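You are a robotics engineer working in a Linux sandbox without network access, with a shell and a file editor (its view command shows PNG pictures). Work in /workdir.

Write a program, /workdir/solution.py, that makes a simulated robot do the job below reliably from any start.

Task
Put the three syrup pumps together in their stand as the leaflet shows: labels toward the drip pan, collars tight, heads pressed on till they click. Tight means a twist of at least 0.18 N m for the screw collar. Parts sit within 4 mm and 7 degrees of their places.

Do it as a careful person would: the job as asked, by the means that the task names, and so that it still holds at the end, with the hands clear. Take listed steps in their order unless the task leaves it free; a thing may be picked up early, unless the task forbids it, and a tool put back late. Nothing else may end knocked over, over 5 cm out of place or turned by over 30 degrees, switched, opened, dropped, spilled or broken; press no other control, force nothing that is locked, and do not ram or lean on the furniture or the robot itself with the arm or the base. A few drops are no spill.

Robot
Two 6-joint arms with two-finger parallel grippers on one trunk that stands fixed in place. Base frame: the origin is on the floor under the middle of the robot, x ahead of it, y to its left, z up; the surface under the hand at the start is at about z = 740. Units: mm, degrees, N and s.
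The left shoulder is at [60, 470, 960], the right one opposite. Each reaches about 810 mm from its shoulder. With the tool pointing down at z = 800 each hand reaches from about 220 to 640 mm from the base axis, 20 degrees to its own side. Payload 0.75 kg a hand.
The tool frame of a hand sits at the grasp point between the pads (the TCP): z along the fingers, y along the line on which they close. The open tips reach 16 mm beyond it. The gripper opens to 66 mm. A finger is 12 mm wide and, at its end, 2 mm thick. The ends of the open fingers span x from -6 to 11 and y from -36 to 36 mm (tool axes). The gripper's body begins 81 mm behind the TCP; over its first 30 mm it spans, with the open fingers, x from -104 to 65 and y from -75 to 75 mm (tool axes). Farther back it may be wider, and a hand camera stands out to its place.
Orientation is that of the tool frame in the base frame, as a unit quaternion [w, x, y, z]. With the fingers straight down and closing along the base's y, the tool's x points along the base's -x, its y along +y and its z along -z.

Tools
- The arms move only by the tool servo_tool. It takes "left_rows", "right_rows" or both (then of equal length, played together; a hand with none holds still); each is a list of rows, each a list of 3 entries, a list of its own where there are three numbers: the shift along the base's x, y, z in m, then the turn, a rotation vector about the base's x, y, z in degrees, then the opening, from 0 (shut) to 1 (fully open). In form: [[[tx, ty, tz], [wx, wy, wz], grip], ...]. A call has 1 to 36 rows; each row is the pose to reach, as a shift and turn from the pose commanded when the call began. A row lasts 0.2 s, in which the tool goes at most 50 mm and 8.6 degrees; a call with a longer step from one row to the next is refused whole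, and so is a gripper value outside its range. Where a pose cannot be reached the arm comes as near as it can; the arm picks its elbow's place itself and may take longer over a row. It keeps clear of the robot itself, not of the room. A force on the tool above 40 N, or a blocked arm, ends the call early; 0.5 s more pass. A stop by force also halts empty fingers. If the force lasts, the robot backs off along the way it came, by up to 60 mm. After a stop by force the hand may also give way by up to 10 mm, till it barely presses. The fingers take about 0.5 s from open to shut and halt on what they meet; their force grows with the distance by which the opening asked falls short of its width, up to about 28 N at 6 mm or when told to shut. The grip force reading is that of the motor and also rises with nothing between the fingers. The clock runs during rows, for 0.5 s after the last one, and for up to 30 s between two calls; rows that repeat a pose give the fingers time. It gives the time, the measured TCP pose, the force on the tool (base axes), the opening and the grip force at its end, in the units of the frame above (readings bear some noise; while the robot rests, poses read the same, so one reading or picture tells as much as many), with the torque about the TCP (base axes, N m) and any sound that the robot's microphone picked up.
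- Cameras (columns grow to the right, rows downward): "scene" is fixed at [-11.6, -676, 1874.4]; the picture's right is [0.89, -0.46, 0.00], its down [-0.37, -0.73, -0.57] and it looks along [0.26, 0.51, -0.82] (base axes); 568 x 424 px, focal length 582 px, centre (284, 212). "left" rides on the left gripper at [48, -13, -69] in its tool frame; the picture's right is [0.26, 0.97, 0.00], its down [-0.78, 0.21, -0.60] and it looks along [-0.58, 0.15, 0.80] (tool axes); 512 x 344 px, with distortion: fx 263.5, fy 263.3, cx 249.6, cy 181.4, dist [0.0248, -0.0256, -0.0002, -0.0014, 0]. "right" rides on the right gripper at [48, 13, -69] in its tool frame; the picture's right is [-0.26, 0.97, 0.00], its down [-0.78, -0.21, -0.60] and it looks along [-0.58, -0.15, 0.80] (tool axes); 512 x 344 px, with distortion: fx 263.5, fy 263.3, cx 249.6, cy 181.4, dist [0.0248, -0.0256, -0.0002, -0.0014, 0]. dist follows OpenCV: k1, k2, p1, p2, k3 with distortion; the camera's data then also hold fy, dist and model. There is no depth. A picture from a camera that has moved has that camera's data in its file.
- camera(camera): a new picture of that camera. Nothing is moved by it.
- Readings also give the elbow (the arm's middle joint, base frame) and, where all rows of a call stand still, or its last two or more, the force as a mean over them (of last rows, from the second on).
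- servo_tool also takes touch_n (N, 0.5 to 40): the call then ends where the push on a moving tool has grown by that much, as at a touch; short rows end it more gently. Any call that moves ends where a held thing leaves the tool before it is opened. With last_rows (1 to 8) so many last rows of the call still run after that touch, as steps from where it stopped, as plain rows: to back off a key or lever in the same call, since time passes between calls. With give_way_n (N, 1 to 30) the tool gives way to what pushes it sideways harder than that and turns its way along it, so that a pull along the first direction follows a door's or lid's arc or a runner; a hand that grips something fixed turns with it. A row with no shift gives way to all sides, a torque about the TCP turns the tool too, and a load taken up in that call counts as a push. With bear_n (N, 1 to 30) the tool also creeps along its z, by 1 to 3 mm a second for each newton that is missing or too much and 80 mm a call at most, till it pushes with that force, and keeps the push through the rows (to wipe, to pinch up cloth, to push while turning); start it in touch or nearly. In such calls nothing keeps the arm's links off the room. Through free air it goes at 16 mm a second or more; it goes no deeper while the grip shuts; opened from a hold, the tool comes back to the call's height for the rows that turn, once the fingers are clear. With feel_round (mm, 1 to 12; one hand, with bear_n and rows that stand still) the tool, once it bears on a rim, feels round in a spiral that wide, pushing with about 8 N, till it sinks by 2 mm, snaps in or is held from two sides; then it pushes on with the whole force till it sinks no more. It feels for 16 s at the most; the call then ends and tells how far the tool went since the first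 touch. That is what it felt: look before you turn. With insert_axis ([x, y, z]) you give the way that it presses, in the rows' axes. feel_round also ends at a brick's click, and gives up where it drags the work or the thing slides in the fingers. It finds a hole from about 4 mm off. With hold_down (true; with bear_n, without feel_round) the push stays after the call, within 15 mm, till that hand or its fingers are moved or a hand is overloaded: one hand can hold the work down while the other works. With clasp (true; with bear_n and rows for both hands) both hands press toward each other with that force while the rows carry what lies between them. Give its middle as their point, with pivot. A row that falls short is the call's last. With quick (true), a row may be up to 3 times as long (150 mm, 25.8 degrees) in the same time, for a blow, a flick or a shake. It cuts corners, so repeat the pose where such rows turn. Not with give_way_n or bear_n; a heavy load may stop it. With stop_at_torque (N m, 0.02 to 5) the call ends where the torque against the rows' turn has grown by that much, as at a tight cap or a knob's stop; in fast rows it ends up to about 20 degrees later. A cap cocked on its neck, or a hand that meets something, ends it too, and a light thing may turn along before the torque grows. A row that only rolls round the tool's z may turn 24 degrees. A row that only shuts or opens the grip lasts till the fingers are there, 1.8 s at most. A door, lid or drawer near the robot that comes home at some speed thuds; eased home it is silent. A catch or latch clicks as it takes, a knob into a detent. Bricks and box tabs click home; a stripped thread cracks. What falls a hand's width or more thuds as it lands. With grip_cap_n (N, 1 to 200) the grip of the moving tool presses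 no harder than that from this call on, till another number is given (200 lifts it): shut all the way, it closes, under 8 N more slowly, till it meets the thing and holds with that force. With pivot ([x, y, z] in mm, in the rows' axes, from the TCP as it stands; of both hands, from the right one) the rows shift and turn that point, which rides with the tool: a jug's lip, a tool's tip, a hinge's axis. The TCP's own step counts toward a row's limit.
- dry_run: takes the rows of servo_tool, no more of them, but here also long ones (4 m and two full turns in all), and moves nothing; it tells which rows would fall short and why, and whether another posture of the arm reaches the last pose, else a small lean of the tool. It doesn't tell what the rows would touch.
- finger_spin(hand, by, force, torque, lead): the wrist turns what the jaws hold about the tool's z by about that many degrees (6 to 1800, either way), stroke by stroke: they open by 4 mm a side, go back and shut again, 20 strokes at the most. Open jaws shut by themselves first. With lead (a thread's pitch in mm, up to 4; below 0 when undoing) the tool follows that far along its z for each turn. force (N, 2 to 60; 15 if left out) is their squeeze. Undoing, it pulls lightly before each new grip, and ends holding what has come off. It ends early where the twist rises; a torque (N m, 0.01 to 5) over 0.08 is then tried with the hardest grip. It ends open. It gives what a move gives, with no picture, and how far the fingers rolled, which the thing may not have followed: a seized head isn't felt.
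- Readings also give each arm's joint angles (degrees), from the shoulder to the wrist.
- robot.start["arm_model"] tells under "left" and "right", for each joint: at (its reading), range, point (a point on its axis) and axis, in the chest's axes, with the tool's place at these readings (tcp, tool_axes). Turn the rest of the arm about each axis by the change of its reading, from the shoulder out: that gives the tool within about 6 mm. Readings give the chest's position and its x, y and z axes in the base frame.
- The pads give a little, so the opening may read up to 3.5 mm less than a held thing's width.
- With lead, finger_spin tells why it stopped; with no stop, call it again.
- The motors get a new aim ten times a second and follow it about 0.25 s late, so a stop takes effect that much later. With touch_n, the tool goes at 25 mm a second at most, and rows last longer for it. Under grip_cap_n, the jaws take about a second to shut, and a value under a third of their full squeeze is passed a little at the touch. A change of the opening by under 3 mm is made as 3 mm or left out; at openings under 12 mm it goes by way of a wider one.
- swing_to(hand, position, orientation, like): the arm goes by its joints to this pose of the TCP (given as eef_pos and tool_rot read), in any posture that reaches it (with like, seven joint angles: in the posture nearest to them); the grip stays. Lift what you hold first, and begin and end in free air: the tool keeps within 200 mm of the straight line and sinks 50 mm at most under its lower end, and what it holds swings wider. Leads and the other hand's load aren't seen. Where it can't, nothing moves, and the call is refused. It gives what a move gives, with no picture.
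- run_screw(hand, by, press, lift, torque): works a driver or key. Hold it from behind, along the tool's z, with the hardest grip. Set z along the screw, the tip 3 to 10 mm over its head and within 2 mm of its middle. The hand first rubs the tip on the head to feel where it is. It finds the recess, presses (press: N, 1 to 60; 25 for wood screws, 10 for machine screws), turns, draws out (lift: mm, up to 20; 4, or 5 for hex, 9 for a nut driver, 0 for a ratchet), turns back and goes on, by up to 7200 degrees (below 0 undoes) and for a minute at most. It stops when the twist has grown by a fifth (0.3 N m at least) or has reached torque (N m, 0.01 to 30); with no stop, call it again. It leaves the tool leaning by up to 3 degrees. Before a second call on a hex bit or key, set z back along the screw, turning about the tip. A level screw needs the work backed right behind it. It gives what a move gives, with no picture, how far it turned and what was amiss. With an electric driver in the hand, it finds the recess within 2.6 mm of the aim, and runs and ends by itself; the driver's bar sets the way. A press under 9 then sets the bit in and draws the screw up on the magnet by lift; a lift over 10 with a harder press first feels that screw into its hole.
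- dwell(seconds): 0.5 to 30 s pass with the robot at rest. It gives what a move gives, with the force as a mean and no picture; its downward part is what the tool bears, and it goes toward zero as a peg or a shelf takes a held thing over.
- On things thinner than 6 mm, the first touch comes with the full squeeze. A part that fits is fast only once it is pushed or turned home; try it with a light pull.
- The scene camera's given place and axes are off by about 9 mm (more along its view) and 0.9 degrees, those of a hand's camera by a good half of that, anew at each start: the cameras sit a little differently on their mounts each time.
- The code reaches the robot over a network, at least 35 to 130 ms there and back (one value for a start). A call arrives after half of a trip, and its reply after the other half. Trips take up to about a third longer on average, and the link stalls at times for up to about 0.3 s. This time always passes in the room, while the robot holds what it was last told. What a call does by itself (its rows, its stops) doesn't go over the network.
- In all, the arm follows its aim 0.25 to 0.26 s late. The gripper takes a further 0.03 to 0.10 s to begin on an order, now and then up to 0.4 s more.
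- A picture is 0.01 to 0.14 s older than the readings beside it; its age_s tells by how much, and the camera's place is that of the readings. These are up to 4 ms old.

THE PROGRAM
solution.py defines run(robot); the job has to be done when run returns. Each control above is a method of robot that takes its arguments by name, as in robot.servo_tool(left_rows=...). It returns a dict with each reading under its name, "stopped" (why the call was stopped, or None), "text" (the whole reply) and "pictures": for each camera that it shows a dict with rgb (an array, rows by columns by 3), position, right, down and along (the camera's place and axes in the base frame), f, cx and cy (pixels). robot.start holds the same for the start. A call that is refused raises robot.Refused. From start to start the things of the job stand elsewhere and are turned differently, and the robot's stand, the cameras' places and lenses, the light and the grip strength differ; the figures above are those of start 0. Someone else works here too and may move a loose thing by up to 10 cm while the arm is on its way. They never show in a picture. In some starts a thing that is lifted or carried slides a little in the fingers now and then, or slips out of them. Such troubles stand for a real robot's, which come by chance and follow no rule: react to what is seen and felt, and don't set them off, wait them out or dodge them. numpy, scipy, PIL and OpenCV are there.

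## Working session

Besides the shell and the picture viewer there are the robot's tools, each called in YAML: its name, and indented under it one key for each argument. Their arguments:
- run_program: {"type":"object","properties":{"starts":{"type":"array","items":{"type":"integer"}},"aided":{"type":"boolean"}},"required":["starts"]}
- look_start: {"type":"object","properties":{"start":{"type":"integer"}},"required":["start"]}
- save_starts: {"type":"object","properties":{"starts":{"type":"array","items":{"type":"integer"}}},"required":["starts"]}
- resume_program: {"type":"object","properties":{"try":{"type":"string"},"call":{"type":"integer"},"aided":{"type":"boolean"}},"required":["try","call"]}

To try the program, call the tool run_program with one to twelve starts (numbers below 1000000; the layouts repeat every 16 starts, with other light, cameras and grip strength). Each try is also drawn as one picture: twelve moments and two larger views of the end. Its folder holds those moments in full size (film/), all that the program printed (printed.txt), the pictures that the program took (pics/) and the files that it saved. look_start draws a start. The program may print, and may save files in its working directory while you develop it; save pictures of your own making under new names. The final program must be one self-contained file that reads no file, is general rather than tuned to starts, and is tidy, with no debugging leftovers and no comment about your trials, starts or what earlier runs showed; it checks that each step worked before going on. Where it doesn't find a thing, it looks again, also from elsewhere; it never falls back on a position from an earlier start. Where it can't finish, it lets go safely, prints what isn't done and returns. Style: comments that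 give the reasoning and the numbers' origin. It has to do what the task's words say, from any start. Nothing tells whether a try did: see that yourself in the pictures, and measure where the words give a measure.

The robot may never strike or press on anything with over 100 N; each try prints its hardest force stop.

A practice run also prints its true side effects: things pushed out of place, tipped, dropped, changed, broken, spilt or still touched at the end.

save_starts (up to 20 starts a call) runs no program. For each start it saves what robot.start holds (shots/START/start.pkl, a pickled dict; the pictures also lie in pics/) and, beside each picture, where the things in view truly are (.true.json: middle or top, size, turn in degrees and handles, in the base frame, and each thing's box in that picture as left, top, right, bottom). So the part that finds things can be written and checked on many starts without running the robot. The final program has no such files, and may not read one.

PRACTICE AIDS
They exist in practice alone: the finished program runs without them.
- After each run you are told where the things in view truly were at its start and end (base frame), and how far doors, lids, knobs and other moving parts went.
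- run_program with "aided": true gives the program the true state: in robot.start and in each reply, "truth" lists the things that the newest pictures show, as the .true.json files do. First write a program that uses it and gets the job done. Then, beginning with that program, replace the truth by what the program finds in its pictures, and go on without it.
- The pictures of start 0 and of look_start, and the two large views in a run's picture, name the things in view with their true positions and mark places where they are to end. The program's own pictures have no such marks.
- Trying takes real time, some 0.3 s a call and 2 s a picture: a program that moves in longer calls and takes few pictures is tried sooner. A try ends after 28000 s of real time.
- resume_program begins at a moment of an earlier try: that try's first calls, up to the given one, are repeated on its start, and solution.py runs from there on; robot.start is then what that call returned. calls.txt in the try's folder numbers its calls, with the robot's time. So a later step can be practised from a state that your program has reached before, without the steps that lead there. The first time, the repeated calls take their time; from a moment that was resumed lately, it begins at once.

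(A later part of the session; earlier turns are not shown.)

```bash
cd /workdir/dev/src; cat 74_handle.py 76_stand.py
```

```text
# --------------------------------------------------------------------------------------
# Picking and placing
# --------------------------------------------------------------------------------------
HOVER = 45.     # the hand comes down on a thing from this high
DETOUR = 5.     # what it costs to put a thing down on the way, against the efforts of the arms
# Where to try next when a part misses its opening, in units of its play there.
PECKS = np.array([(0, 0), (0, 0), (1.1, 0), (-1.1, 0), (0, 1.1), (0, -1.1), (1.7, 1.7), (-1.7, -1.7), (1.7, -1.7), (-1.7, 1.7)])
# Heights are in mm above the seat. For each part: the height at which it is clear of its base; its play;
# and its gates, each with the heights aimed at in turn and the ones that show it is through.
FITTINGS = {
    'bottle': (26, .9, {26: [(18, 21), (10, 13), (-3, 3.5)]}),      # the pocket's rim
    'pan': (6, 1., {}),                                             # see `corner`
    'grate': (16, 2.2, {16: [(8, 12), (-3, 3.5)]}),                 # the pan's rim
    'pump': (76, 1.2, {76: [(64, 70)], 13: [(3, 8), (-3, 4)]}),     # its tube, then its body enter the neck
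    'collar': (39, .9, {8: [(-3, 3.2)]}),                           # over the stem, then onto the neck
    'head': (10.4, .7, {10.4: [(1.5, 7.6)]}),                       # onto the stem, down to the catch at 5
}


class Handler(Observer):
    def usable(self, arm, holds, openings, pose, rise, thing, extra=()):
        """The cost of each hold with a thing at a pose, the hand coming down to it from `rise` above."""
        tools = pose @ holds
        cost = effort(arm.body, tools) + .5 * strain(arm.body, raised(tools, rise))
        cost[tilt_of(tools) < 120] = np.inf
        obstacles = self.obstacles(self.world.load_of(thing) if thing.kind == 'rack' else [thing]) + list(extra)
        q = arm.body.solve(tools)
        forearms = shifted(spin(2, q[:, 0]) @ spin(1, q[:, 1] + q[:, 2]), (tools @ [0, 0, -arm.links.lengths[2], 1])[:, :3])
        for opening in np.unique(openings):
            some = np.isfinite(cost) & (openings == opening)
            if some.any():
                gaps = np.min([room(raised(tools[some], h), hand_balls(opening), obstacles, 15) for h in (0, 20, 40)] +
                              [room(forearms[some], FOREARM, obstacles, 15)], 0)
                cost[some] += np.where(gaps > .5, np.exp(-gaps / 3) * 3, np.inf)
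        return cost

    def usable_as_held(self, arm, pose, rise):
        return self.usable(arm, inv(arm.held.pose)[None], np.array([arm.width + 14]), pose, rise, arm.held)[0]

    def costs(self, thing, pose, rise=HOVER, extra=()):
        grips = GRIPS[thing.kind]
        return np.array([self.usable(arm, grips.holds, grips.openings, pose, rise, thing, extra) for arm in self.arms])

    def free_poses(self, thing, rests, keep_off=()):
        """Poses on free parts of the board, for each rest and turn: one near the thing, one that both arms reach."""
        shape, poses = thing.shape, []
        spots = app(self.board.pose, lattice(np.linspace(-120, 120, 9), np.linspace(-360, 360, 25), [0]))
        obstacles = self.obstacles([thing, self.board]) + list(keep_off)
        reaches = np.array([norm((spots - arm.links.shoulder)[:, :2]) for arm in self.arms])
        near = norm(spots - app(self.world.where(thing), shape.middle)) + 2 * np.maximum(reaches.min(0) - 520, 0)
        outside = shape.skin[::len(shape.skin) // 40 + 1]
        for rest, turn in itertools.product(rests, AROUND[::2]):
            T = spin(2, turn) @ rest
            there = shifted(np.repeat(T[None], len(spots), 0), spots - app(T, shape.middle) * [1, 1, 0])
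            corners = np.einsum('nij,bj->nbi', inv(self.board.pose) @ there, np.c_[outside, np.ones(len(outside))])
            gaps = room(raised(there, 5), as_balls(outside), obstacles, 35, table=False)
            free = (gaps > 16) & (np.abs(corners[..., :2]) < [146, 396]).all((1, 2))
            crowding = np.where(free, 4 * (35 - gaps), np.inf)
            poses += [there[i] for i in {np.argmin(crowding + near), np.argmin(crowding + 2 * reaches.max(0))} if free[i]]
        return poses

    def lift_for(self, thing):
        return max(HOVER, FITTINGS[thing.kind][0] + 10) if thing.base else HOVER

    def plan(self, thing, goals, rise):
        """The next move toward one of some poses: cost, arm, grip, and a goal's index or a pose on the way.

        Where no one grip serves at both ends, the thing is put down once or twice and taken anew.
        """
        extra = GRIPS[thing.kind].costs
        taking = self.costs(thing, thing.squared, self.lift_for(thing)) + extra
        ends = np.where(extra < FETCH, 1.5 * np.array([self.costs(thing, goal, rise) for goal in goals]), np.inf)
        targets = list(range(len(goals)))
        if (taking + ends).min() > 2 * DETOUR and np.isfinite(taking).any() and np.isfinite(ends).any():
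            lying = raised(thing.pose, -app(thing.pose, thing.shape.skin)[:, 2].min())
            rests = RESTS[thing.kind][:2 if thing.kind == 'collar' and tilt_of(lying) > 135 else 1]
            stops = self.free_poses(thing, rests + [lying] * int(45 < tilt_of(lying) < 135 or thing.kind == 'pump'))
            there, onward = np.array([self.costs(thing, stop) for stop in stops]), ends.min(0)
            for _ in range(2 * len(stops[:1])):
                via = there + DETOUR + (there + extra + onward).min((1, 2), keepdims=True)
                onward = np.minimum(onward, via.min(0))
            ends, targets = np.concatenate([ends, via]) if stops else ends, targets + stops
        total = taking + ends
        i, side, grip = np.unravel_index(total.argmin(), total.shape)
        return total.min(), self.arms[side], grip, targets[i]

    def reach_for(self, arm, thing, hold, opening, within=1.2):
        """Bring the open fingers round a thing, looking at it twice on the way down."""
        wide = room(raised(thing.squared @ hold, HOVER)[None], hand_balls(OPEN), self.obstacles())[0] > 8
        arm.opening = OPEN if wide else opening
        self.travel(arm, raised(thing.squared @ hold, HOVER))
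        self.world.loosen(thing, .35 * thing.leeway)
        seen = self.look(arm, thing)
        if not seen and not thing.base:
            raise Trouble(f'the {thing.name} is not where it was')
        arm.opening = opening
        arm.glide(raised(thing.squared @ hold, 22))
        if not self.look(arm, thing) and not seen:
            raise Trouble(f'the {thing.name} is not where it was')
        arm.glide(raised(thing.squared @ hold, 6))
        arm.settle(thing.squared @ hold, within)
        if norm(gap(thing.squared @ hold, arm.pose())[:3]) > 4:
            raise Trouble(f'the fingers do not get round the {thing.name}')
        arm.relax()

    def take(self, arm, thing, grip):
        grips = GRIPS[thing.kind]
        hold = grips.holds[grip]
        self.reach_for(arm, thing, hold, grips.openings[grip])
        arm.set_fingers(0)
        # The pads give, so the opening reads a little less than the width.
        if not -min(4, .6 * grips.widths[grip]) < arm.width - grips.widths[grip] < 4:
            raise Trouble(f'the fingers did not close on the {thing.name}')
        in_hand = inv(arm.pose()) @ thing.squared
        in_hand[1, 3] -= app(in_hand, app(hold, PAD))[1]      # the fingers have centred it
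        self.world.put(thing, in_hand, [.7, .4, .7, 1, 1, 1], arm.side)
        arm.held, arm.grasp = thing, arm.width

    def pick_up(self, arm, thing, grip):
        lift = self.lift_for(thing) - 15 * (not thing.base)
        self.take(arm, thing, grip)
        arm.glide(raised(arm.pose(), lift), 8)
        self.watch_load(arm)

    def watch_load(self, arm):
        """See how the held thing lies in the fingers; it may have slid or swung."""
        thing = arm.held
        if arm.empty:
            raise Trouble(f'the {thing.name} has slipped out')
        self.world.loosen(thing, .1 * thing.leeway)
        self.world.see(self.snap(arm))

    def let_go(self, arm, base=None, seat=None):
        """Open the fingers without a jolt and draw them away upward."""
        thing = arm.held
        if seat is None:
            self.world.put(thing, self.world.where(thing), 2 * PLAY, base=base, hand=arm.body)
        else:
            self.world.put(thing, base.pose @ seat, 2 * PLAY, base=base)
        arm.held = None
        arm.relax()
        arm.set_fingers(arm.width + 14)
        arm.glide(raised(arm.pose(), HOVER), 8)
        arm.opening = OPEN

    def tool_for(self, arm, pose):
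        """Where the tool has to be for the held thing to have a pose."""
        tool = pose @ inv(arm.held.pose)
        q = arm.body.solve(tool)
        if norm(gap(arm.body.tool(q), tool)) > 2 or (np.abs(q - arm.links.range.mean(1)) > np.ptp(arm.links.range, axis=1) / 2).any():
            raise Trouble(f'the {arm.held.name} cannot be brought there as it is held')
        return tool

    def put_down(self, arm, pose):
        thing = arm.held
        self.travel(arm, self.tool_for(arm, raised(pose, 25)))
        self.watch_load(arm)
        arm.glide(self.tool_for(arm, raised(pose, 5)))
        arm.glide(self.tool_for(arm, raised(pose, -3)), 2., learn=False)
        self.let_go(arm)
        if not self.inspect(thing):
            self.seek(thing)

    def put_aside(self, arm):
        """Put the held thing down anywhere that its hold allows, if need be just as it hangs."""
        thing, there = arm.held, self.world.where(arm.held)
        for rests in (RESTS[thing.kind], [raised(there, -app(there, thing.shape.skin)[:, 2].min())]):
            poses = self.free_poses(thing, rests)
            costs = [self.usable_as_held(arm, pose, HOVER) + tilt_of(pose) / 20 for pose in poses]
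            if np.isfinite(costs).any():
                return self.put_down(arm, poses[np.argmin(costs)])
        raise Trouble(f'there is no place to put the {thing.name}')

    def insert(self, arm, base, seat):
        """Lower the held thing through its gates to a seat on a base.

        The arm is too soft to feel a touch, but a part that is in line sinks past a gate, and one that
        is not stays on top. That one is lifted, looked at, and tried a little to one side.
        """
        thing, world = arm.held, self.world
        clear, play, gates = FITTINGS[thing.kind]

        def tool(height, aside=(0, 0)):
            return self.tool_for(arm, base.pose @ seat @ frame((*aside, height)))

        def sinks(aim, aside):
            arm.glide(tool(aim, aside), 3.5, learn=False)
            return self.height(thing, base, seat)

        self.travel(arm, tool(clear + 20))
        world.loosen(self.stand, [.7, .7, 0, 0, 0, .3])
        self.watch_load(arm)
        if self.stand.misses:
            raise Trouble('the stand is not where it was')
        if thing.kind == 'pan':
            return self.corner(arm, base.pose @ seat)
        # A square part has to clear its opening at all four corners.
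        corners = lattice([-1, 1], [-1, 1], [0]) * thing.shape.high * (thing.kind in ('bottle', 'grate'))
        for gate, stages in gates.items():
            for i, aside in enumerate(PECKS * play):
                if i or gate == max(gates):
                    arm.glide(tool(gate + 8))
                    self.watch_load(arm)
                    if thing.misses > 1:
                        raise Trouble(f'the {thing.name} has shifted in the fingers')
                    arm.settle(tool(gate + 3, aside), min(play, 1.2), app(thing.pose, corners + UP * (max(gates) - gate)))
                if all(sinks(aim, aside) < through for aim, through in stages):
                    break
            else:
                raise Trouble(f'the {thing.name} does not go in')

    def corner(self, arm, goal):
        """The pan hinges in the pinch and its ends are out of sight, so it cannot be lined up to a millimetre.

        One corner is dipped well inside the frame and drawn into the frame's corner; then the rest drops in.
        """
        x, y, _ = app(inv(arm.held.pose), PAD)
        side = np.array([np.sign(x + 5), np.sign(y), 1])
        corner = side * SHAPES['pan'].high * [1, 1, 0]
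        # The other two sides then lie about as high as the frame.
        dipped = frame(corner, rot([-5 * side[1], 1.2 * side[0], 0])) @ frame(-corner)

        def tool(place, lean):
            return self.tool_for(arm, goal @ frame(side * place) @ lean)

        arm.glide(tool((-6, -5, 15), dipped))
        arm.settle(tool((-6, -5, 9), dipped), 1.5)
        for place in ((-6, -5, -2), (-6, 4, -2), (5, 4, -2)):
            arm.glide(tool(place, dipped), 2.5, learn=False)
        for place in ((4, 3, -3), (0, 0, -2)):
            arm.glide(tool(place, np.eye(4)), 1.5, learn=False)

    def height(self, thing, base, seat):
        return (inv(base.pose @ seat) @ self.world.where(thing))[2, 3]


# --------------------------------------------------------------------------------------
# Bringing the stand within reach
# --------------------------------------------------------------------------------------
def plate_gaps(poses, points):
    """Seen from above, the least distance from the stand's plate at each pose to some points."""
    local = np.einsum('nbi,nij->nbj', points[None] - poses[:, None, :3, 3], poses[:, :3, :3])
    over = np.abs(local[..., :2]) - SHAPES['stand'].high[:2]
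    return (norm(np.maximum(over, 0)) + np.minimum(over.max(-1), 0)).min(1)


def slid(pose, moves):
    """The pose shifted by x and y and turned about its own z, for each of some moves (x, y, turn)."""
    return shifted(pose @ spin(2, moves[:, 2]), moves * [1, 1, 0])


class StandMover(Handler):
    """A collar can only be turned by an upright hand, which reaches some 560 mm from its shoulder.

    The stand is loose, so it is slid over the board till every pocket is that near to one of the arms.
    """

    slides = 0                  # how often it has been slid
    rack_shift = np.zeros(3)    # how far the rack has been moved out of the way

    def best_slide(self):
        """The cheapest move of the stand, which may be none, and the things that are in its way."""
        stand = self.stand
        moves = lattice(np.arange(-180, 181, 15), np.arange(-240, 241, 15), np.arange(-90, 91, 15)).astype(float)
        poses = slid(stand.pose, moves)
        cost = (norm(moves[:, :2]) + 2 * np.abs(moves[:, 2])) / 120 + (1.5 + 2 * self.slides) * moves.any(1)
        # It has to stand firm, with its middle well on the board and the bottles' weight hardly past the edge.
        corners = np.c_[lattice([-120, 120], [-70, 70], [0]), np.ones(4)]
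        pockets = np.c_[POCKETS, np.zeros(3), np.ones(3)]
        on_board = inv(self.board.pose) @ poses
        cost += np.maximum(np.abs(on_board[:, 0] @ corners.T).max(1) - 150, 0) / 40
        cost[moves.any(1) & ((np.abs(on_board[:, 0, 3]) > 105) | (np.abs(on_board[:, 0] @ pockets.T).max(1) > 160))] = np.inf
        reach = np.array([norm(np.swapaxes(poses[:, :2] @ pockets.T, 1, 2) - arm.links.shoulder[:2]) for arm in self.arms])
        cost += np.where(reach.min(0) < np.where(moves.any(1), 562, 574)[:, None], (np.maximum(reach.min(0) - 525, 0) / 25) ** 2, np.inf).sum(1)
        # Bottles come from one side and the small parts from the other, so a leaning hand of either is to reach.
        cost += .5 * np.minimum((np.maximum(reach - 600, 0) / 50) ** 2, DETOUR).sum((0, 2))
        some = np.argsort(cost)[:700]
        moves, poses, cost = moves[some], poses[some], cost[some]
        # Pan and heads are held one way only, so it matters which way the hand has to lean.
        for kind, places in (('pan', [(*PAN_PLACE, FLOOR)]), ('head', [(x, y, FLOOR + HEAD_ON) for x, y in POCKETS])):
            holds = GRIPS[kind].holds[GRIPS[kind].costs < 2]
            lying = np.mean([thing.middle for thing in self.world.all(kind)], 0)
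            nearest = min(self.arms, key=lambda arm: norm(arm.links.shoulder - lying))
            for place in places:
                tools = frame(place) @ holds[tilt_of(holds) > 130]
                tools = tools[room(tools, hand_balls(20), self.filled(np.eye(4))[::3], table=False) > 3]
                cost += np.min([.6 * effort(arm.body, poses[:, None] @ tools).min(1) +
                                DETOUR * (arm is not nearest) * (1.5 if kind == 'pan' else .6) for arm in self.arms], 0)
        in_way = {}
        for thing in self.world.in_place():
            if thing.kind not in ('stand', 'board') and not thing.base:
                points = app(thing.pose, thing.shape.skin[::len(thing.shape.skin) // 50 + 1])
                gaps = np.array([plate_gaps(slid(stand.pose, moves * share), points) for share in (0, .2, .4, .6, .8, 1)])
                in_way[thing] = gaps.min(0) < np.minimum(12, gaps[0] - 1)
                crowding = np.clip(1 - gaps[-1] / (70 if thing.kind == 'rack' else 35), 0, 1)
                cost += np.where(in_way[thing], np.inf if thing.kind == 'rack' else 3, 1.5 * crowding)
        best = cost.argmin()
        return moves[best] * np.isfinite(cost[best]), [thing for thing in in_way if in_way[thing][best]]

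    def filled(self, pose):
        """What will stand in the pockets in the end, as obstacles."""
        parts = (('bottle', 0), ('collar', COLLAR_TIGHT), ('head', HEAD_ON))
        return [(SHAPES[kind], pose @ frame((x, y, FLOOR + z))) for x, y in POCKETS for kind, z in parts]

    def hemmed_in(self):
        """The loose parts that the hands could hardly get at any more once the stand is filled."""
        def cost(thing, extra=()):
            return (self.costs(thing, thing.pose, extra=extra) + GRIPS[thing.kind].costs).min()
        parts = [thing for thing in self.world.in_place() if thing.kind in FITTINGS and not thing.base]
        return [thing for thing in parts if cost(thing, self.filled(self.stand.pose)) > cost(thing) + 3.5]

    def clear_away(self, thing, move=np.zeros(3), keep_off=()):
        way = slid(self.stand.pose, np.outer(np.linspace(0, 1, 6), move))
        places = self.free_poses(thing, RESTS[thing.kind][:1], [(self.stand.shape, pose) for pose in way] + list(keep_off))
        places = [place for place in places if self.costs(thing, place, extra=self.filled(way[-1])).min() < 2.5]
        cost, arm, grip, target = self.plan(thing, places, HOVER) if places else [np.inf] * 4
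        if not np.isfinite(cost):
            raise Trouble(f'the {thing.name} cannot be cleared away')
        self.pick_up(arm, thing, grip)
        self.put_down(arm, places[target] if np.ndim(target) == 0 else target)

    def unblock(self, thing, goals, rise):
        """Move the neighbour that keeps the hands away from a thing or from its seat."""
        world = self.world

        def cost_with(other, by):
            poses = {part: part.pose for part in world.load_of(other)}
            for part in poses:
                part.pose = shifted(part.pose, by)
            cost = self.costs(thing, thing.squared, self.lift_for(thing)).min()
            cost += min(self.costs(thing, goal, rise).min() for goal in goals)
            for part in poses:
                part.pose = poses[part]
            return cost

        others = [t for t in world.in_place() if not t.base and t.kind not in ('stand', 'board') and t is not thing]
        others = [t for t in others if np.isfinite(cost_with(t, UP * 1e3))]
        if not others or np.isfinite(cost_with(others[0], np.zeros(3))):
            raise Trouble(f'the {thing.name} is out of reach')
        other = min(others, key=lambda t: t.kind == 'rack')
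        if other.kind != 'rack':
            return self.clear_away(other, keep_off=[(BERTH, frame(pose[:3, 3])) for pose in (thing.pose, goals[0])])
        # The rack is none of the job's parts, so it has to stay within 5 cm of its place.
        moves = spin(2, yaw_of(other.pose) + AROUND[::2])[:, :3, 0] * 40 - self.rack_shift
        obstacles = self.obstacles(world.load_of(other) + [self.board])
        gaps = room(np.array([shifted(other.pose, move) for move in moves]), as_balls(other.shape.skin), obstacles, table=False)
        costs = [cost_with(other, move) + abs(move @ other.pose[:3, 1]) / 20 for move in moves] + np.where(gaps > 4, 0, np.inf)
        if not np.isfinite(costs).any():
            raise Trouble(f'the rack is in the way of the {thing.name}')
        self.rack_shift = self.rack_shift + self.slide(other, moves[costs.argmin()])

    def slide(self, thing, move):
        """Pinch the stand or the rack and slide it as much of the way as that hold allows; gives that part."""
        world, grips, shares = self.world, GRIPS[thing.kind], np.linspace(0, 1, 9)
        way = slid(thing.pose, np.outer(shares, move))
        costs = np.array([self.costs(thing, pose) for pose in way])
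        rolls = np.stack([arm.body.solve(way[:, None] @ grips.holds)[..., 5] for arm in self.arms], 1)
        costs[1:][np.abs(np.diff(rolls, axis=0)) > 90] = np.inf
        costs = (np.maximum.accumulate(costs) + grips.costs + 8 * (1 - shares[:, None, None]))[1:]
        if not np.isfinite(costs).any():
            raise Trouble(f'the {thing.name} is out of reach')
        last, side, grip = np.unravel_index(costs.argmin(), costs.shape)
        arm, move, start = self.arms[side], move * shares[last + 1], thing.pose
        load = {part: inv(start) @ part.pose for part in world.load_of(thing)[1:]}
        self.take(arm, thing, grip)
        try:
            rows = int(max(norm(move[:2]) / 5, abs(move[2]) / 2)) + 2
            way = slid(start, np.outer(np.r_[0, np.linspace(0, 1, rows), 1], move))
            # The stand weighs about 13 N. Bearing half of that keeps within the payload and halves the friction.
            arm.follow(arm.body.solve(way @ inv(thing.pose)), force=-6.5 * (thing is self.stand))
        finally:
            self.let_go(arm)
            thing.pose, thing.firm = upright(*thing.pose[:2, 3], start[2, 3], yaw_of(thing.pose)), True
            for part, seat in load.items():
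                world.put(part, thing.pose @ seat, PLAY, base=part.base)
        if not self.inspect(thing):
            self.seek(thing)
        return move
```

```bash
cd /workdir/dev/src; cat 80_job.py 90_dev.py; cd ..; cat ed.py tr.sh; cat u21.py fin.py
```

```text
# --------------------------------------------------------------------------------------
# The job
# --------------------------------------------------------------------------------------
# The task asks for 0.18 N m; the rest is for the reading's noise. The pads slip from about 0.35 on.
TIGHT = .25
# A part counts as seated well inside the task's 4 mm and 7 degrees: sideways, up, tilt, turn.
SITTING = np.array([3., 2.3, 3.5, 4.])
# The pan's and the grate's offsets add up, so each gets only half of the 4 mm.
CENTRED = 2.


class Job(StandMover):
    def persist(self, step, needed, tries=8):
        """Repeat a step till it says that it is done; after a mishap, find out first where things are."""
        for _ in range(tries):
            try:
                self.regain(needed())
                if step():
                    return True
            except Trouble as trouble:
                print('trying again:', trouble)
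                self.withdraw()
                for thing in needed() + [self.stand]:
                    thing.misses += 2 * (not thing.holder and (not thing.base or thing.base.kind == 'rack'))
        return False

    def withdraw(self):
        """Get the hands out of whatever they were doing."""
        for arm in self.arms:
            try:
                if arm.held and (arm.empty or 'left the tool' in str(arm.reply['stopped'])):
                    self.world.lose(arm.held)
                    arm.held = None
                if not arm.held:
                    arm.set_fingers(arm.width + 14)
                if not arm.parked:
                    arm.follow(np.linspace(arm.body.q, self.lifted(arm, arm.pose(), HOVER), 8)[1:])
                    arm.opening = arm.opening if arm.held else OPEN
            except Trouble as trouble:
                print('while withdrawing:', trouble)

    def regain(self, needed):
        """Look after the loose things that pictures have missed, and seek the lost ones that are needed."""
        needed = needed + [thing.base for thing in needed] + [self.stand]
        for thing in self.world.things:
            loose = thing.kind != 'board' and not (thing.holder or thing.fast) and (not thing.base or thing in needed)
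            moved = loose and not thing.lost and thing.misses >= 2 and not self.inspect(thing)
            if moved:
                print(f'the {thing.name} has been moved')
            if moved or (thing.lost and thing in needed):
                self.seek(thing)
        if self.stand.lost:
            raise Trouble('the stand is nowhere to be seen')

    def place_stand(self):
        move, in_way = self.best_slide()
        if move.any() and not in_way:
            self.slide(self.stand, move)
            self.slides += 1
            return False
        in_way = in_way or self.hemmed_in()
        if in_way:
            self.clear_away(in_way[0], move)
        return not in_way

    def misfit(self, thing, base, seat):
        """How far a thing is from a seat: sideways, up, tilt and turn."""
        there = inv(base.pose @ seat) @ thing.pose
        return np.array([norm(there[:2, 3]), abs(there[2, 3]), tilt_of(there), abs(yaw_of(there)) * (not thing.shape.round)])

    def tie(self, thing, base, seat):
        """From now on the thing's place is told from its base's."""
        thing.base = base
        if thing.shape.round:
            seat = frame(seat[:3, 3])
            thing.pose = thing.pose @ spin(2, -yaw_of(inv(base.pose) @ thing.pose))
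        play = {'grate': (3, 3, .3, .3, .3, 2), 'head': (.4, .4, .5, .5, .5, 5)}.get(thing.kind, PLAY)
        self.world.pin(thing, base.pose @ seat, play)

    def fit(self, name, base, seats):
        """Put a thing of this name on one of some seats on a base, unless one is there; tells whether that worked."""
        failures = []

        def candidates():
            things = self.world.all(name)
            return ([thing for thing in things if thing.holder or thing.base is base] or
                    [thing for thing in things if thing not in self.world.load_of(self.stand)])

        def step():
            things = [thing for thing in candidates() if not thing.lost]
            if not things:
                raise Trouble(f'the {name} is nowhere to be seen')
            # After a failure with one of some like things, another gets its turn.
            thing = min(things, key=lambda t: norm(t.middle - base.middle) + 500 * failures.count(t))
            if thing.kind == 'bottle' and not thing.holder:
                self.find_label(thing)
            if not thing.holder:
                seat = min(seats, key=lambda seat: self.misfit(thing, base, seat)[3])
                aside, up, tilt, turn = self.misfit(thing, base, seat) / SITTING
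                inside = thing.fast or (aside < 1.7 and up < 1 and tilt < 1)
                centred = thing.fast or aside < (CENTRED / SITTING[0] if name in ('pan', 'grate') else 1)
                if inside and centred and turn < 1:
                    self.tie(thing, base, seat)
                    return True
                if inside and name in ('grate', 'head'):
                    return self.adjust(thing, base, seat)
            try:
                self.bring(thing, base, seats, failures.count(thing))
            except Trouble:
                failures.append(thing)
                raise
            return False

        return self.persist(step, candidates, 12)

    def bring(self, thing, base, seats, failures):
        """One move toward a seat: all the way, or to a place from which the thing can be taken better."""
        goals, rise = [base.pose @ seat for seat in seats], FITTINGS[thing.kind][0] + 20
        if thing.holder:
            arm = next(arm for arm in self.arms if arm.held is thing)
            costs = [self.usable_as_held(arm, goal, rise) for goal in goals]
            # A fresh grip helps most, but a pump that is laid down is hard to take up again.
            patience = {'pump': 4, 'head': 1}.get(thing.kind, 2)
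            if not np.isfinite(costs).any() or thing.misses or failures % patience == 0:
                return self.put_aside(arm)
            target = np.argmin(costs)
        else:
            cost, arm, grip, target = self.plan(thing, goals, rise)
            if not np.isfinite(cost):
                if not failures:    # a close look comes first
                    raise Trouble(f'the {thing.name} seems out of reach')
                return self.unblock(thing, goals, rise)
            self.pick_up(arm, thing, grip)
            if np.ndim(target):
                return self.put_down(arm, target)
        self.insert(arm, base, seats[target])
        try:
            if thing.kind == 'head':
                thing.fast = self.press(arm, base, seats[target])
        finally:
            self.let_go(arm, base, seats[target])
        self.world.loosen(base, [.5, .5, 0, 0, 0, .5])
        if not (self.inspect(thing) or self.inspect(thing, 220) or thing.fast):
            self.seek(thing)

    def press(self, arm, pump, seat):
        """Push the head down ever harder till it is heard to click, which takes about 13 N."""
        q = arm.body.solve(raised(arm.pose(), -self.height(arm.held, pump, seat)))
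        for force in range(8, 33, 4):
            arm.follow([q] * 3, force=[force - 4, force - 2, force])
            if 'heard' in arm.reply['text']:
                return True
        return False

    def adjust(self, thing, base, seat):
        """Shift the grate in the pan, or turn a head on its stem, without lifting it."""
        costs = self.costs(thing, thing.pose) + self.costs(thing, base.pose @ seat) + GRIPS[thing.kind].costs
        costs[:, GRIPS[thing.kind].costs >= FETCH] = np.inf
        if not np.isfinite(costs).any():
            raise Trouble(f'the {thing.name} is out of reach')
        side, grip = np.unravel_index(costs.argmin(), costs.shape)
        arm = self.arms[side]
        self.take(arm, thing, grip)
        try:
            there = self.world.where(thing)
            move = inv(there) @ base.pose @ seat
            there = there @ upright(*move[:2, 3] * (thing.kind == 'grate'), 0, yaw_of(move))
            for _ in range(2):
                arm.glide(self.tool_for(arm, there), 1., learn=False)
        finally:
            self.let_go(arm, base)
        self.inspect(thing)
        return False

    def screw_on(self, bottle):
        """Put a collar on a bottle and tighten it; one that does not take the thread is put on anew."""
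        for _ in range(3):
            collar = self.on(bottle, 'collar')
            if collar and collar.fast:
                return True
            begun = collar and (inv(bottle.pose) @ collar.pose)[2, 3] < COLLAR_LOOSE - SITTING[1]
            if begun or self.fit('collar', bottle, [upright(0, 0, COLLAR_LOOSE, turn) for turn in AROUND[::2]]):
                if self.persist(lambda: self.tighten(self.on(bottle, 'collar'), bottle), list, 2):
                    return True
        return False

    def tighten(self, collar, bottle):
        """Turn the collar by the last joint alone, stroke by stroke; it takes about two turns."""
        # The pads reach down to the foot of the loose collar, so they still have it when it has sunk.
        hold = inv(collar.pose) @ bottle.pose @ frame(UP * (COLLAR_LOOSE + 15)) @ spin(1, 180)
        arm = min(self.arms, key=lambda arm: norm((arm.links.shoulder - collar.middle)[:2]))
        hold = hold @ spin(2, -160 - arm.body.solve(collar.pose @ hold)[5])
        if not np.isfinite(strain(arm.body, collar.pose @ hold)):
            raise Trouble('the collar is out of reach')
        self.reach_for(arm, collar, hold, 50, .8)
        arm.roll(9, 3)
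        friction, tight = arm.twist(), False
        for _ in range(6):
            arm.set_fingers(0)
            if abs(arm.width - 36) > 4:
                raise Trouble('the fingers did not close on the collar')
            tight = self.stroke(arm, friction)
            arm.set_fingers(50)
            if tight:
                break
            arm.roll(-160 - arm.aim[5], 16)
        arm.glide(raised(arm.pose(), HOVER), 8)
        arm.opening = OPEN
        self.world.put(collar, bottle.pose @ frame(UP * (COLLAR_TIGHT + 2)), [.7, .7, 3, 1, 1, .01], base=bottle)
        self.world.loosen(bottle, [.7, .7, 0, 0, 0, 2])
        self.world.loosen(self.stand, [1, 1, 0, 0, 0, 1])
        # A cocked collar jams too, so it must also be seen to have come all the way down.
        seat = frame(UP * COLLAR_TIGHT)
        if tight and (self.inspect(collar) or self.inspect(collar, 220)) and (self.misfit(collar, bottle, seat) < SITTING).all():
            self.tie(collar, bottle, seat)
            collar.fast = self.on(bottle, 'pump').fast = True
        elif not tight:
            self.inspect(collar)
        return collar.fast

    def stroke(self, arm, friction):
        """One stroke of the wrist: briskly while the collar runs free, then by degrees till it is tight."""
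        while arm.aim[5] < 146:
            arm.roll(min(105, 148 - arm.aim[5]), 3, stop_at_torque=.12)
            if arm.reply['stopped'] or arm.twist() > friction + .07:
                twists = []
                while len(twists) < 4 or twists[-1] > .07:
                    arm.roll(1.5, 1.5)
                    twists.append(arm.twist() - friction)
                    if twists[-1] > TIGHT or len(twists) == 14:
                        print('twist', np.round(friction, 2), np.round(twists, 2))
                        return np.mean(twists[-4:]) > .2 or twists[-1] > TIGHT
        return False

    def on(self, base, kind):
        return next((thing for thing in self.world.all(kind) if thing.base is base), None)

    def steps(self):
        """The leaflet's steps once the stand is in place, each with its name."""
        world, stand = self.world, self.stand
        pockets = {world.all(name)[0]: frame((x, y, FLOOR)) for name, (x, y) in zip(SYRUPS, POCKETS)}
        # The farthest pocket first, so that the hand never has to lean over a finished one.
        bottles = sorted(pockets, key=lambda bottle: (stand.pose @ pockets[bottle])[1, 3])
        steps = [(f'{b.name} bottle', lambda b=b: self.fit(b.name, stand, [pockets[b]])) for b in bottles]
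        steps += [('pan', lambda: self.fit('pan', stand, [upright(*PAN_PLACE, FLOOR, turn) for turn in (0, 180)])),
                  ('grate', lambda: self.fit('grate', world.all('pan')[0], [upright(0, 0, PAN_FLOOR, turn) for turn in (0, 180)]))]
        hanging = [upright(0, 0, NECK - FLANGE, turn) for turn in AROUND[::2]]
        steps += [(f'{b.name} pump', lambda b=b: self.fit('pump', b, hanging)) for b in bottles[::-1]]
        steps += [(f'{b.name} collar', lambda b=b: self.screw_on(b)) for b in bottles[::-1]]
        clicked = [frame(UP * (HEAD_ON - NECK + FLANGE))]
        steps += [(f'{b.name} head', lambda b=b: self.fit('head', self.on(b, 'pump'), clicked)) for b in bottles[::-1]]
        return steps

    def assemble(self):
        """Do the job; gives what is left undone."""
        if not self.survey():
            return ['everything, since the stand is nowhere to be seen']
        self.persist(self.place_stand, list, 12)
        steps = self.steps()
        # The second round only puts right what the last pictures show to have been disturbed.
        for last in (False, True):
            for i, (_, step) in enumerate(steps):
                if not step():
                    return [name for name, _ in steps[i:]]
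            if not last:
                self.persist(self.review, list, 2)
        return []

    def review(self):
        points, earlier = app(self.stand.pose, [(x, y, 70) for x, y in POCKETS + [PAN_PLACE]]), []
        for _ in range(3):
            arm = self.face(points, 240, earlier, along=unit(self.stand.pose[:3, 1] - 2 * UP) / 2)
            if arm:
                self.look(arm, self.stand)
        return True

    def finish(self):
        """Leave nothing in the hands, and the hands clear of everything."""
        for arm in self.arms:
            for _ in range(3):
                try:
                    if arm.held:
                        self.put_aside(arm)
                    self.park(arm)
                    break
                except Trouble as trouble:
                    print('while finishing:', trouble)
                    self.withdraw()


def run(robot):
    job = Job(robot)
    undone = job.assemble()
    job.finish()
    print('not done: ' + ', '.join(undone) if undone else 'done')
import pickle, time as _time, traceback, functools
np.set_printoptions(precision=2, suppress=True, linewidth=170)
KIND={'pump stand':'stand','drip pan':'pan','drip grate':'grate','screw collar':'collar','pump head':'head','pump':'pump','pump drainer':'rack','maple work board':'board'}
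CAP=2500
class Recorder:
    def __init__(s,robot): s._r=robot; s.start=s.start0=robot.start; s.Refused=robot.Refused; s.n=0; s.truth=[robot.start.get('truth',[])]; s.calls=[]; s.t=0
    def __getattr__(s,name):
        f=getattr(s._r,name)
        def call(**k):
            if s.t>CAP: raise TimeoutError('dev time cap')
            r=f(**k); s.n+=1; s.t=r.get('time_s',s.t)
            if name=='camera': s.truth.append(r.get('truth',[]))
            else:
                s.calls.append((s.n,name,{a:b for a,b in k.items() if 'rows' not in a},{a:b for a,b in r.items() if a not in('pictures','truth')}))
                h=[l for l in r['text'].split('\n') if 'heard' in l]
                if h or (r.get('stopped') and 'torque grew' not in r['stopped']): say('  !!',h,r.get('stopped'))
            return r
        return call
LOG=[]; SENT=[]; REC=[None]; TRACE=[]; DEPTH=[0]; _print=print
def say(*a): TRACE.append('%4d '%REC[0].n+' '*DEPTH[0]+' '.join(str(x) for x in a))
def print(*a): say('>>',*a); _print(REC[0].n,*a)
def snapshot(w):
    return dict(P=w.P.astype(np.float32),wood=dict(w.wood),bodies={h:dict(errors=b.errors.copy(),q=b.q.copy(),seen_at=b.seen_at.copy(),nominal=b.nominal.copy()) for h,b in w.bodies.items()},
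        things=[dict(name=t.name,pose=t.pose.copy(),holder=t.holder,lost=t.lost,misses=t.misses,firm=t.firm,fast=t.fast,faces=t.faces.copy(),base=w.things.index(t.base) if t.base else None) for t in w.things])
def load_world(w,s):
    for x,t in zip(w.things,s['things']):
        vars(x).update({k:(v.copy() if hasattr(v,'copy') else v) for k,v in t.items()}); x.base=None if t['base'] is None else w.things[t['base']]
    w.P=s['P'].astype(float); w.P=(w.P+w.P.T)/2+1e-8*np.eye(len(w.P)); w.wood=s['wood']
    for h,b in s['bodies'].items(): vars(w.bodies[h]).update({k:v.copy() for k,v in b.items()})
_snap=Observer.snap
def snap(s,arm):
    v=_snap(s,arm); v.i=len(LOG)
    LOG.append(dict(n=s.robot.n,world=snapshot(s.world),side=v.side,q=v.q,width=v.width,K=v.K,png=cv2.imencode('.png',v.rgb)[1],truth=s.robot.truth[-1])); return v
Observer.snap=snap
_see=World.see
def see(w,view,things=None):
    live=len(w.wood) and view.i==len(LOG)-1
    if live: LOG[view.i]['world']=snapshot(w)
    f=_see(w,view,things)
    if live: say('  see',view.i,view.side[0],' '.join('%s%d%s:%.2f%s'%(t.name[:4],w.things.index(t),'*'*bool(t.holder),x.grade,'' if x.good else '?') for t,x in f.items() if t.kind!='board' and (x.scale.mean()>1.3 or t.holder or (not x.good and t.misses))))
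    return f
World.see=see
_send=Arm.send
def send(s,aims,**k):
    try: _send(s,aims,**k)
    finally: SENT.append((s.robot.n,s.side,aims[-1].copy(),s.body.q.copy(),s.width,s.reply[s.side+'_force'],s.reply[s.side+'_moment'],s.reply['stopped']))
Arm.send=send
def show(x):
    if isinstance(x,Thing): return '%s%d'%(x.name,(x.slot.start-42)//6)
    if isinstance(x,Arm): return x.side
    if isinstance(x,np.ndarray) and x.shape==(4,4): return '<%d %d %d y%d t%d>'%(*x[:3,3],yaw_of(x),tilt_of(x))
    if isinstance(x,(list,tuple)): return '['+' '.join(show(y) for y in x[:4])+']' if len(x)<=4 else '[%d]'%len(x)
    if isinstance(x,(float,np.floating)): return '%.2f'%x
    if callable(x): return ''
    return str(x)
def traced(cls,name,brief=False):
    f=getattr(cls,name)
    def g(s,*a,**k):
        if not brief: say(name,*[show(x) for x in a])
        DEPTH[0]+=1
        try: r=f(s,*a,**k)
        finally: DEPTH[0]-=1
        if brief: say(name,*[show(x) for x in a[:1]],'->',show(r))
        elif r is not None: say(' ->',show(r))
        return r
    setattr(cls,name,g)
for n in 'inspect seek discover find_label take let_go put_down put_aside insert slide clear_away unblock tighten press adjust corner review withdraw fit reach_for'.split(): traced(Job,n)
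for n in 'plan best_slide height hemmed_in'.split(): traced(Job,n,True)
traced(Arm,'settle',True)
_tie=Job.tie
def tie(s,thing,base,seat): say('tie',show(thing),s.misfit(thing,base,seat),thing.faces if thing.kind=='bottle' else ''); _tie(s,thing,base,seat)
Job.tie=tie
_bring=Job.bring
def bring(s,thing,base,seats,n):
    m=min((s.misfit(thing,base,x) for x in seats),key=lambda m:m[3])
    if m[0]<30 and not thing.holder: say('misfit',show(thing),m)
    return _bring(s,thing,base,seats,n)
Job.bring=bring
_steps=Job.steps
def steps(s):
    def lenient(name,f):
        def g():
            if name in FAILED: return True
            say('STEP',name,'t=%d'%REC[0].t)
            try: ok=f()
            except (AttributeError,TypeError,ValueError,IndexError): ok=False; print(traceback.format_exc()[-600:])
            if not ok: print('FAILED',name); FAILED.append(name); s.finish()
            return True
        return g
    return [(n,lenient(n,f)) for n,f in _steps(s)]
Job.steps=steps; FAILED=[]
_measure=World.measure; _jg=joint_grade; JG=[]
def joint_grade(f): JG.append(_jg(f)); return JG[-1]
def measure(w,thing,views):
    JG.clear(); p=thing.pose; r=_measure(w,thing,views); say('measure',show(thing),np.array(JG),r,np.round(gap(thing.pose,p),1),'firm'*thing.firm); return r
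World.measure=measure
_find=Search.find
def find(s,thing,heights):
    r=_find(s,thing,heights); say('find',thing.name,*['%.2f%s'%(g,show(p)) for g,p in r[:5]]); return r
Search.find=find
_persist=Job.persist
def persist(s,*a):
    checkpoint(s); return _persist(s,*a)
Job.persist=persist
CP={}
def checkpoint(H):
    w=H.world; s=snapshot(w); s['P']=w.P.copy()
    s['arms']=[{k:(w.things.index(v) if isinstance(v,Thing) else v.copy() if hasattr(v,'copy') else v) for k,v in vars(a).items() if k not in('robot','body','links','reply')} for a in H.arms]
    CP[H.robot.n]=s; say('checkpoint')
def resume(robot,run,n):
    log=pickle.load(open('/workdir/runs/%s/log.pkl'%run,'rb')); s=log['cp'][n]
    robot.start=robot.start0=log['start']; robot.n=n; H=Job(robot); load_world(H.world,s)
    for arm,a in zip(H.arms,s['arms']): vars(arm).update(a); arm.held=None if a['held'] is None else H.world.things[a['held']]
    return H
_run=run
def dev_run(robot,job):
    rec=REC[0]=Recorder(robot)
    try: job(rec)
    except TimeoutError: print('time cap')
    except Exception: print(traceback.format_exc()[-700:])
    finally:
        pickle.dump(dict(views=LOG,sent=SENT,calls=rec.calls,start=dict(rec.start0),cp=CP),open('log.pkl','wb'))
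        open('trace.txt','w').write('\n'.join(TRACE)+'\n'); _print('calls',rec.n,'pics',len(LOG),'cpu',round(_time.process_time()),'t',rec.t)
def run(robot): dev_run(robot,_run)
def sub(f,a,b,n=1):
    p='/workdir/dev/src/'+f; s=open(p).read(); assert s.count(a)>=1,(f,a); assert n!=1 or s.count(a)==1,(f,a,s.count(a)); open(p,'w').write(s.replace(a,b))
def between(f,a,b,new):
    p='/workdir/dev/src/'+f; s=open(p).read(); i=s.index(a); j=s.index(b,i) if b else len(s); open(p,'w').write(s[:i]+new+s[j:])
#!/bin/bash
# tr.sh RUN from to [all]
awk -v a=$2 -v b=$3 '$1>=a && $1<=b' /workdir/runs/$1/trace.txt | grep -vE "${4:-^$}" | grep -vE 'checkpoint|reach_for|^ *[0-9]+ +-> True|^ *[0-9]+ +inspect' | sed -E 's/ +/ /g' | cut -c1-150
# u21.py RUN from to : sent moves
exec(open('/workdir/dev/lib.py').read())
log=load_run(sys.argv[1]); a,b=int(sys.argv[2]),int(sys.argv[3])
v=[v for v in log['views'] if v['n']<=b][-1]; w,_=restore(log,v)
for n,side,aim,q,width,f,m,st in log['sent']:
    if a<=n<=b:
        B=w.bodies[side]; T=B.tool(q); print(n,side[0],'q',q.round(0),'tcp',T[:3,3].round(1),'tilt %.0f'%(180-tilt_of(T)),'lag',(B.tool(aim)[:3,3]-T[:3,3]).round(1),'w',width,'F',f,(st or '')[:40])
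for t in w.things: print(t.name,t.pose[:3,3].round(1),round(yaw_of(t.pose),1),round(tilt_of(t.pose),1),'L'*t.lost+'f'*t.firm,end=' | ')
# fin.py RUN...: last seen truth in the stand's frame
exec(open('/workdir/dev/lib.py').read())
for r in sys.argv[1:]:
    log=load_run(r); V=log['views']; st=None; last={}
    for v in V[-8:]:
        st=next((t for t in v['truth'] if t['name']=='pump stand'),st)
    S=upright(*st['centre'][:2],750,st['yaw'])
    for v in V[-8:]:
        for t in v['truth']:
            c=app(inv(S),t['centre'])
            if abs(c[0])<120 and abs(c[1])<70 and t['name']!='pump stand' and 'board' not in t['name']: last[t['name'],round(c[0]/78)]=(c,wrap(t['yaw']-st['yaw'],180),t['tilt'],t['foot_top_z'])
    print(r,' '.join('%s%+d(%.0f %.0f %.0f y%.0f t%d)'%(k[0].split()[-1][:4],k[1],*(c-[78*k[1],0,0]),y*(k[0].split()[-1] not in('collar','pump')),t) for k,(c,y,t,f) in sorted(last.items(),key=lambda x:(x[0][0].split()[-1],x[0][1]))))
```

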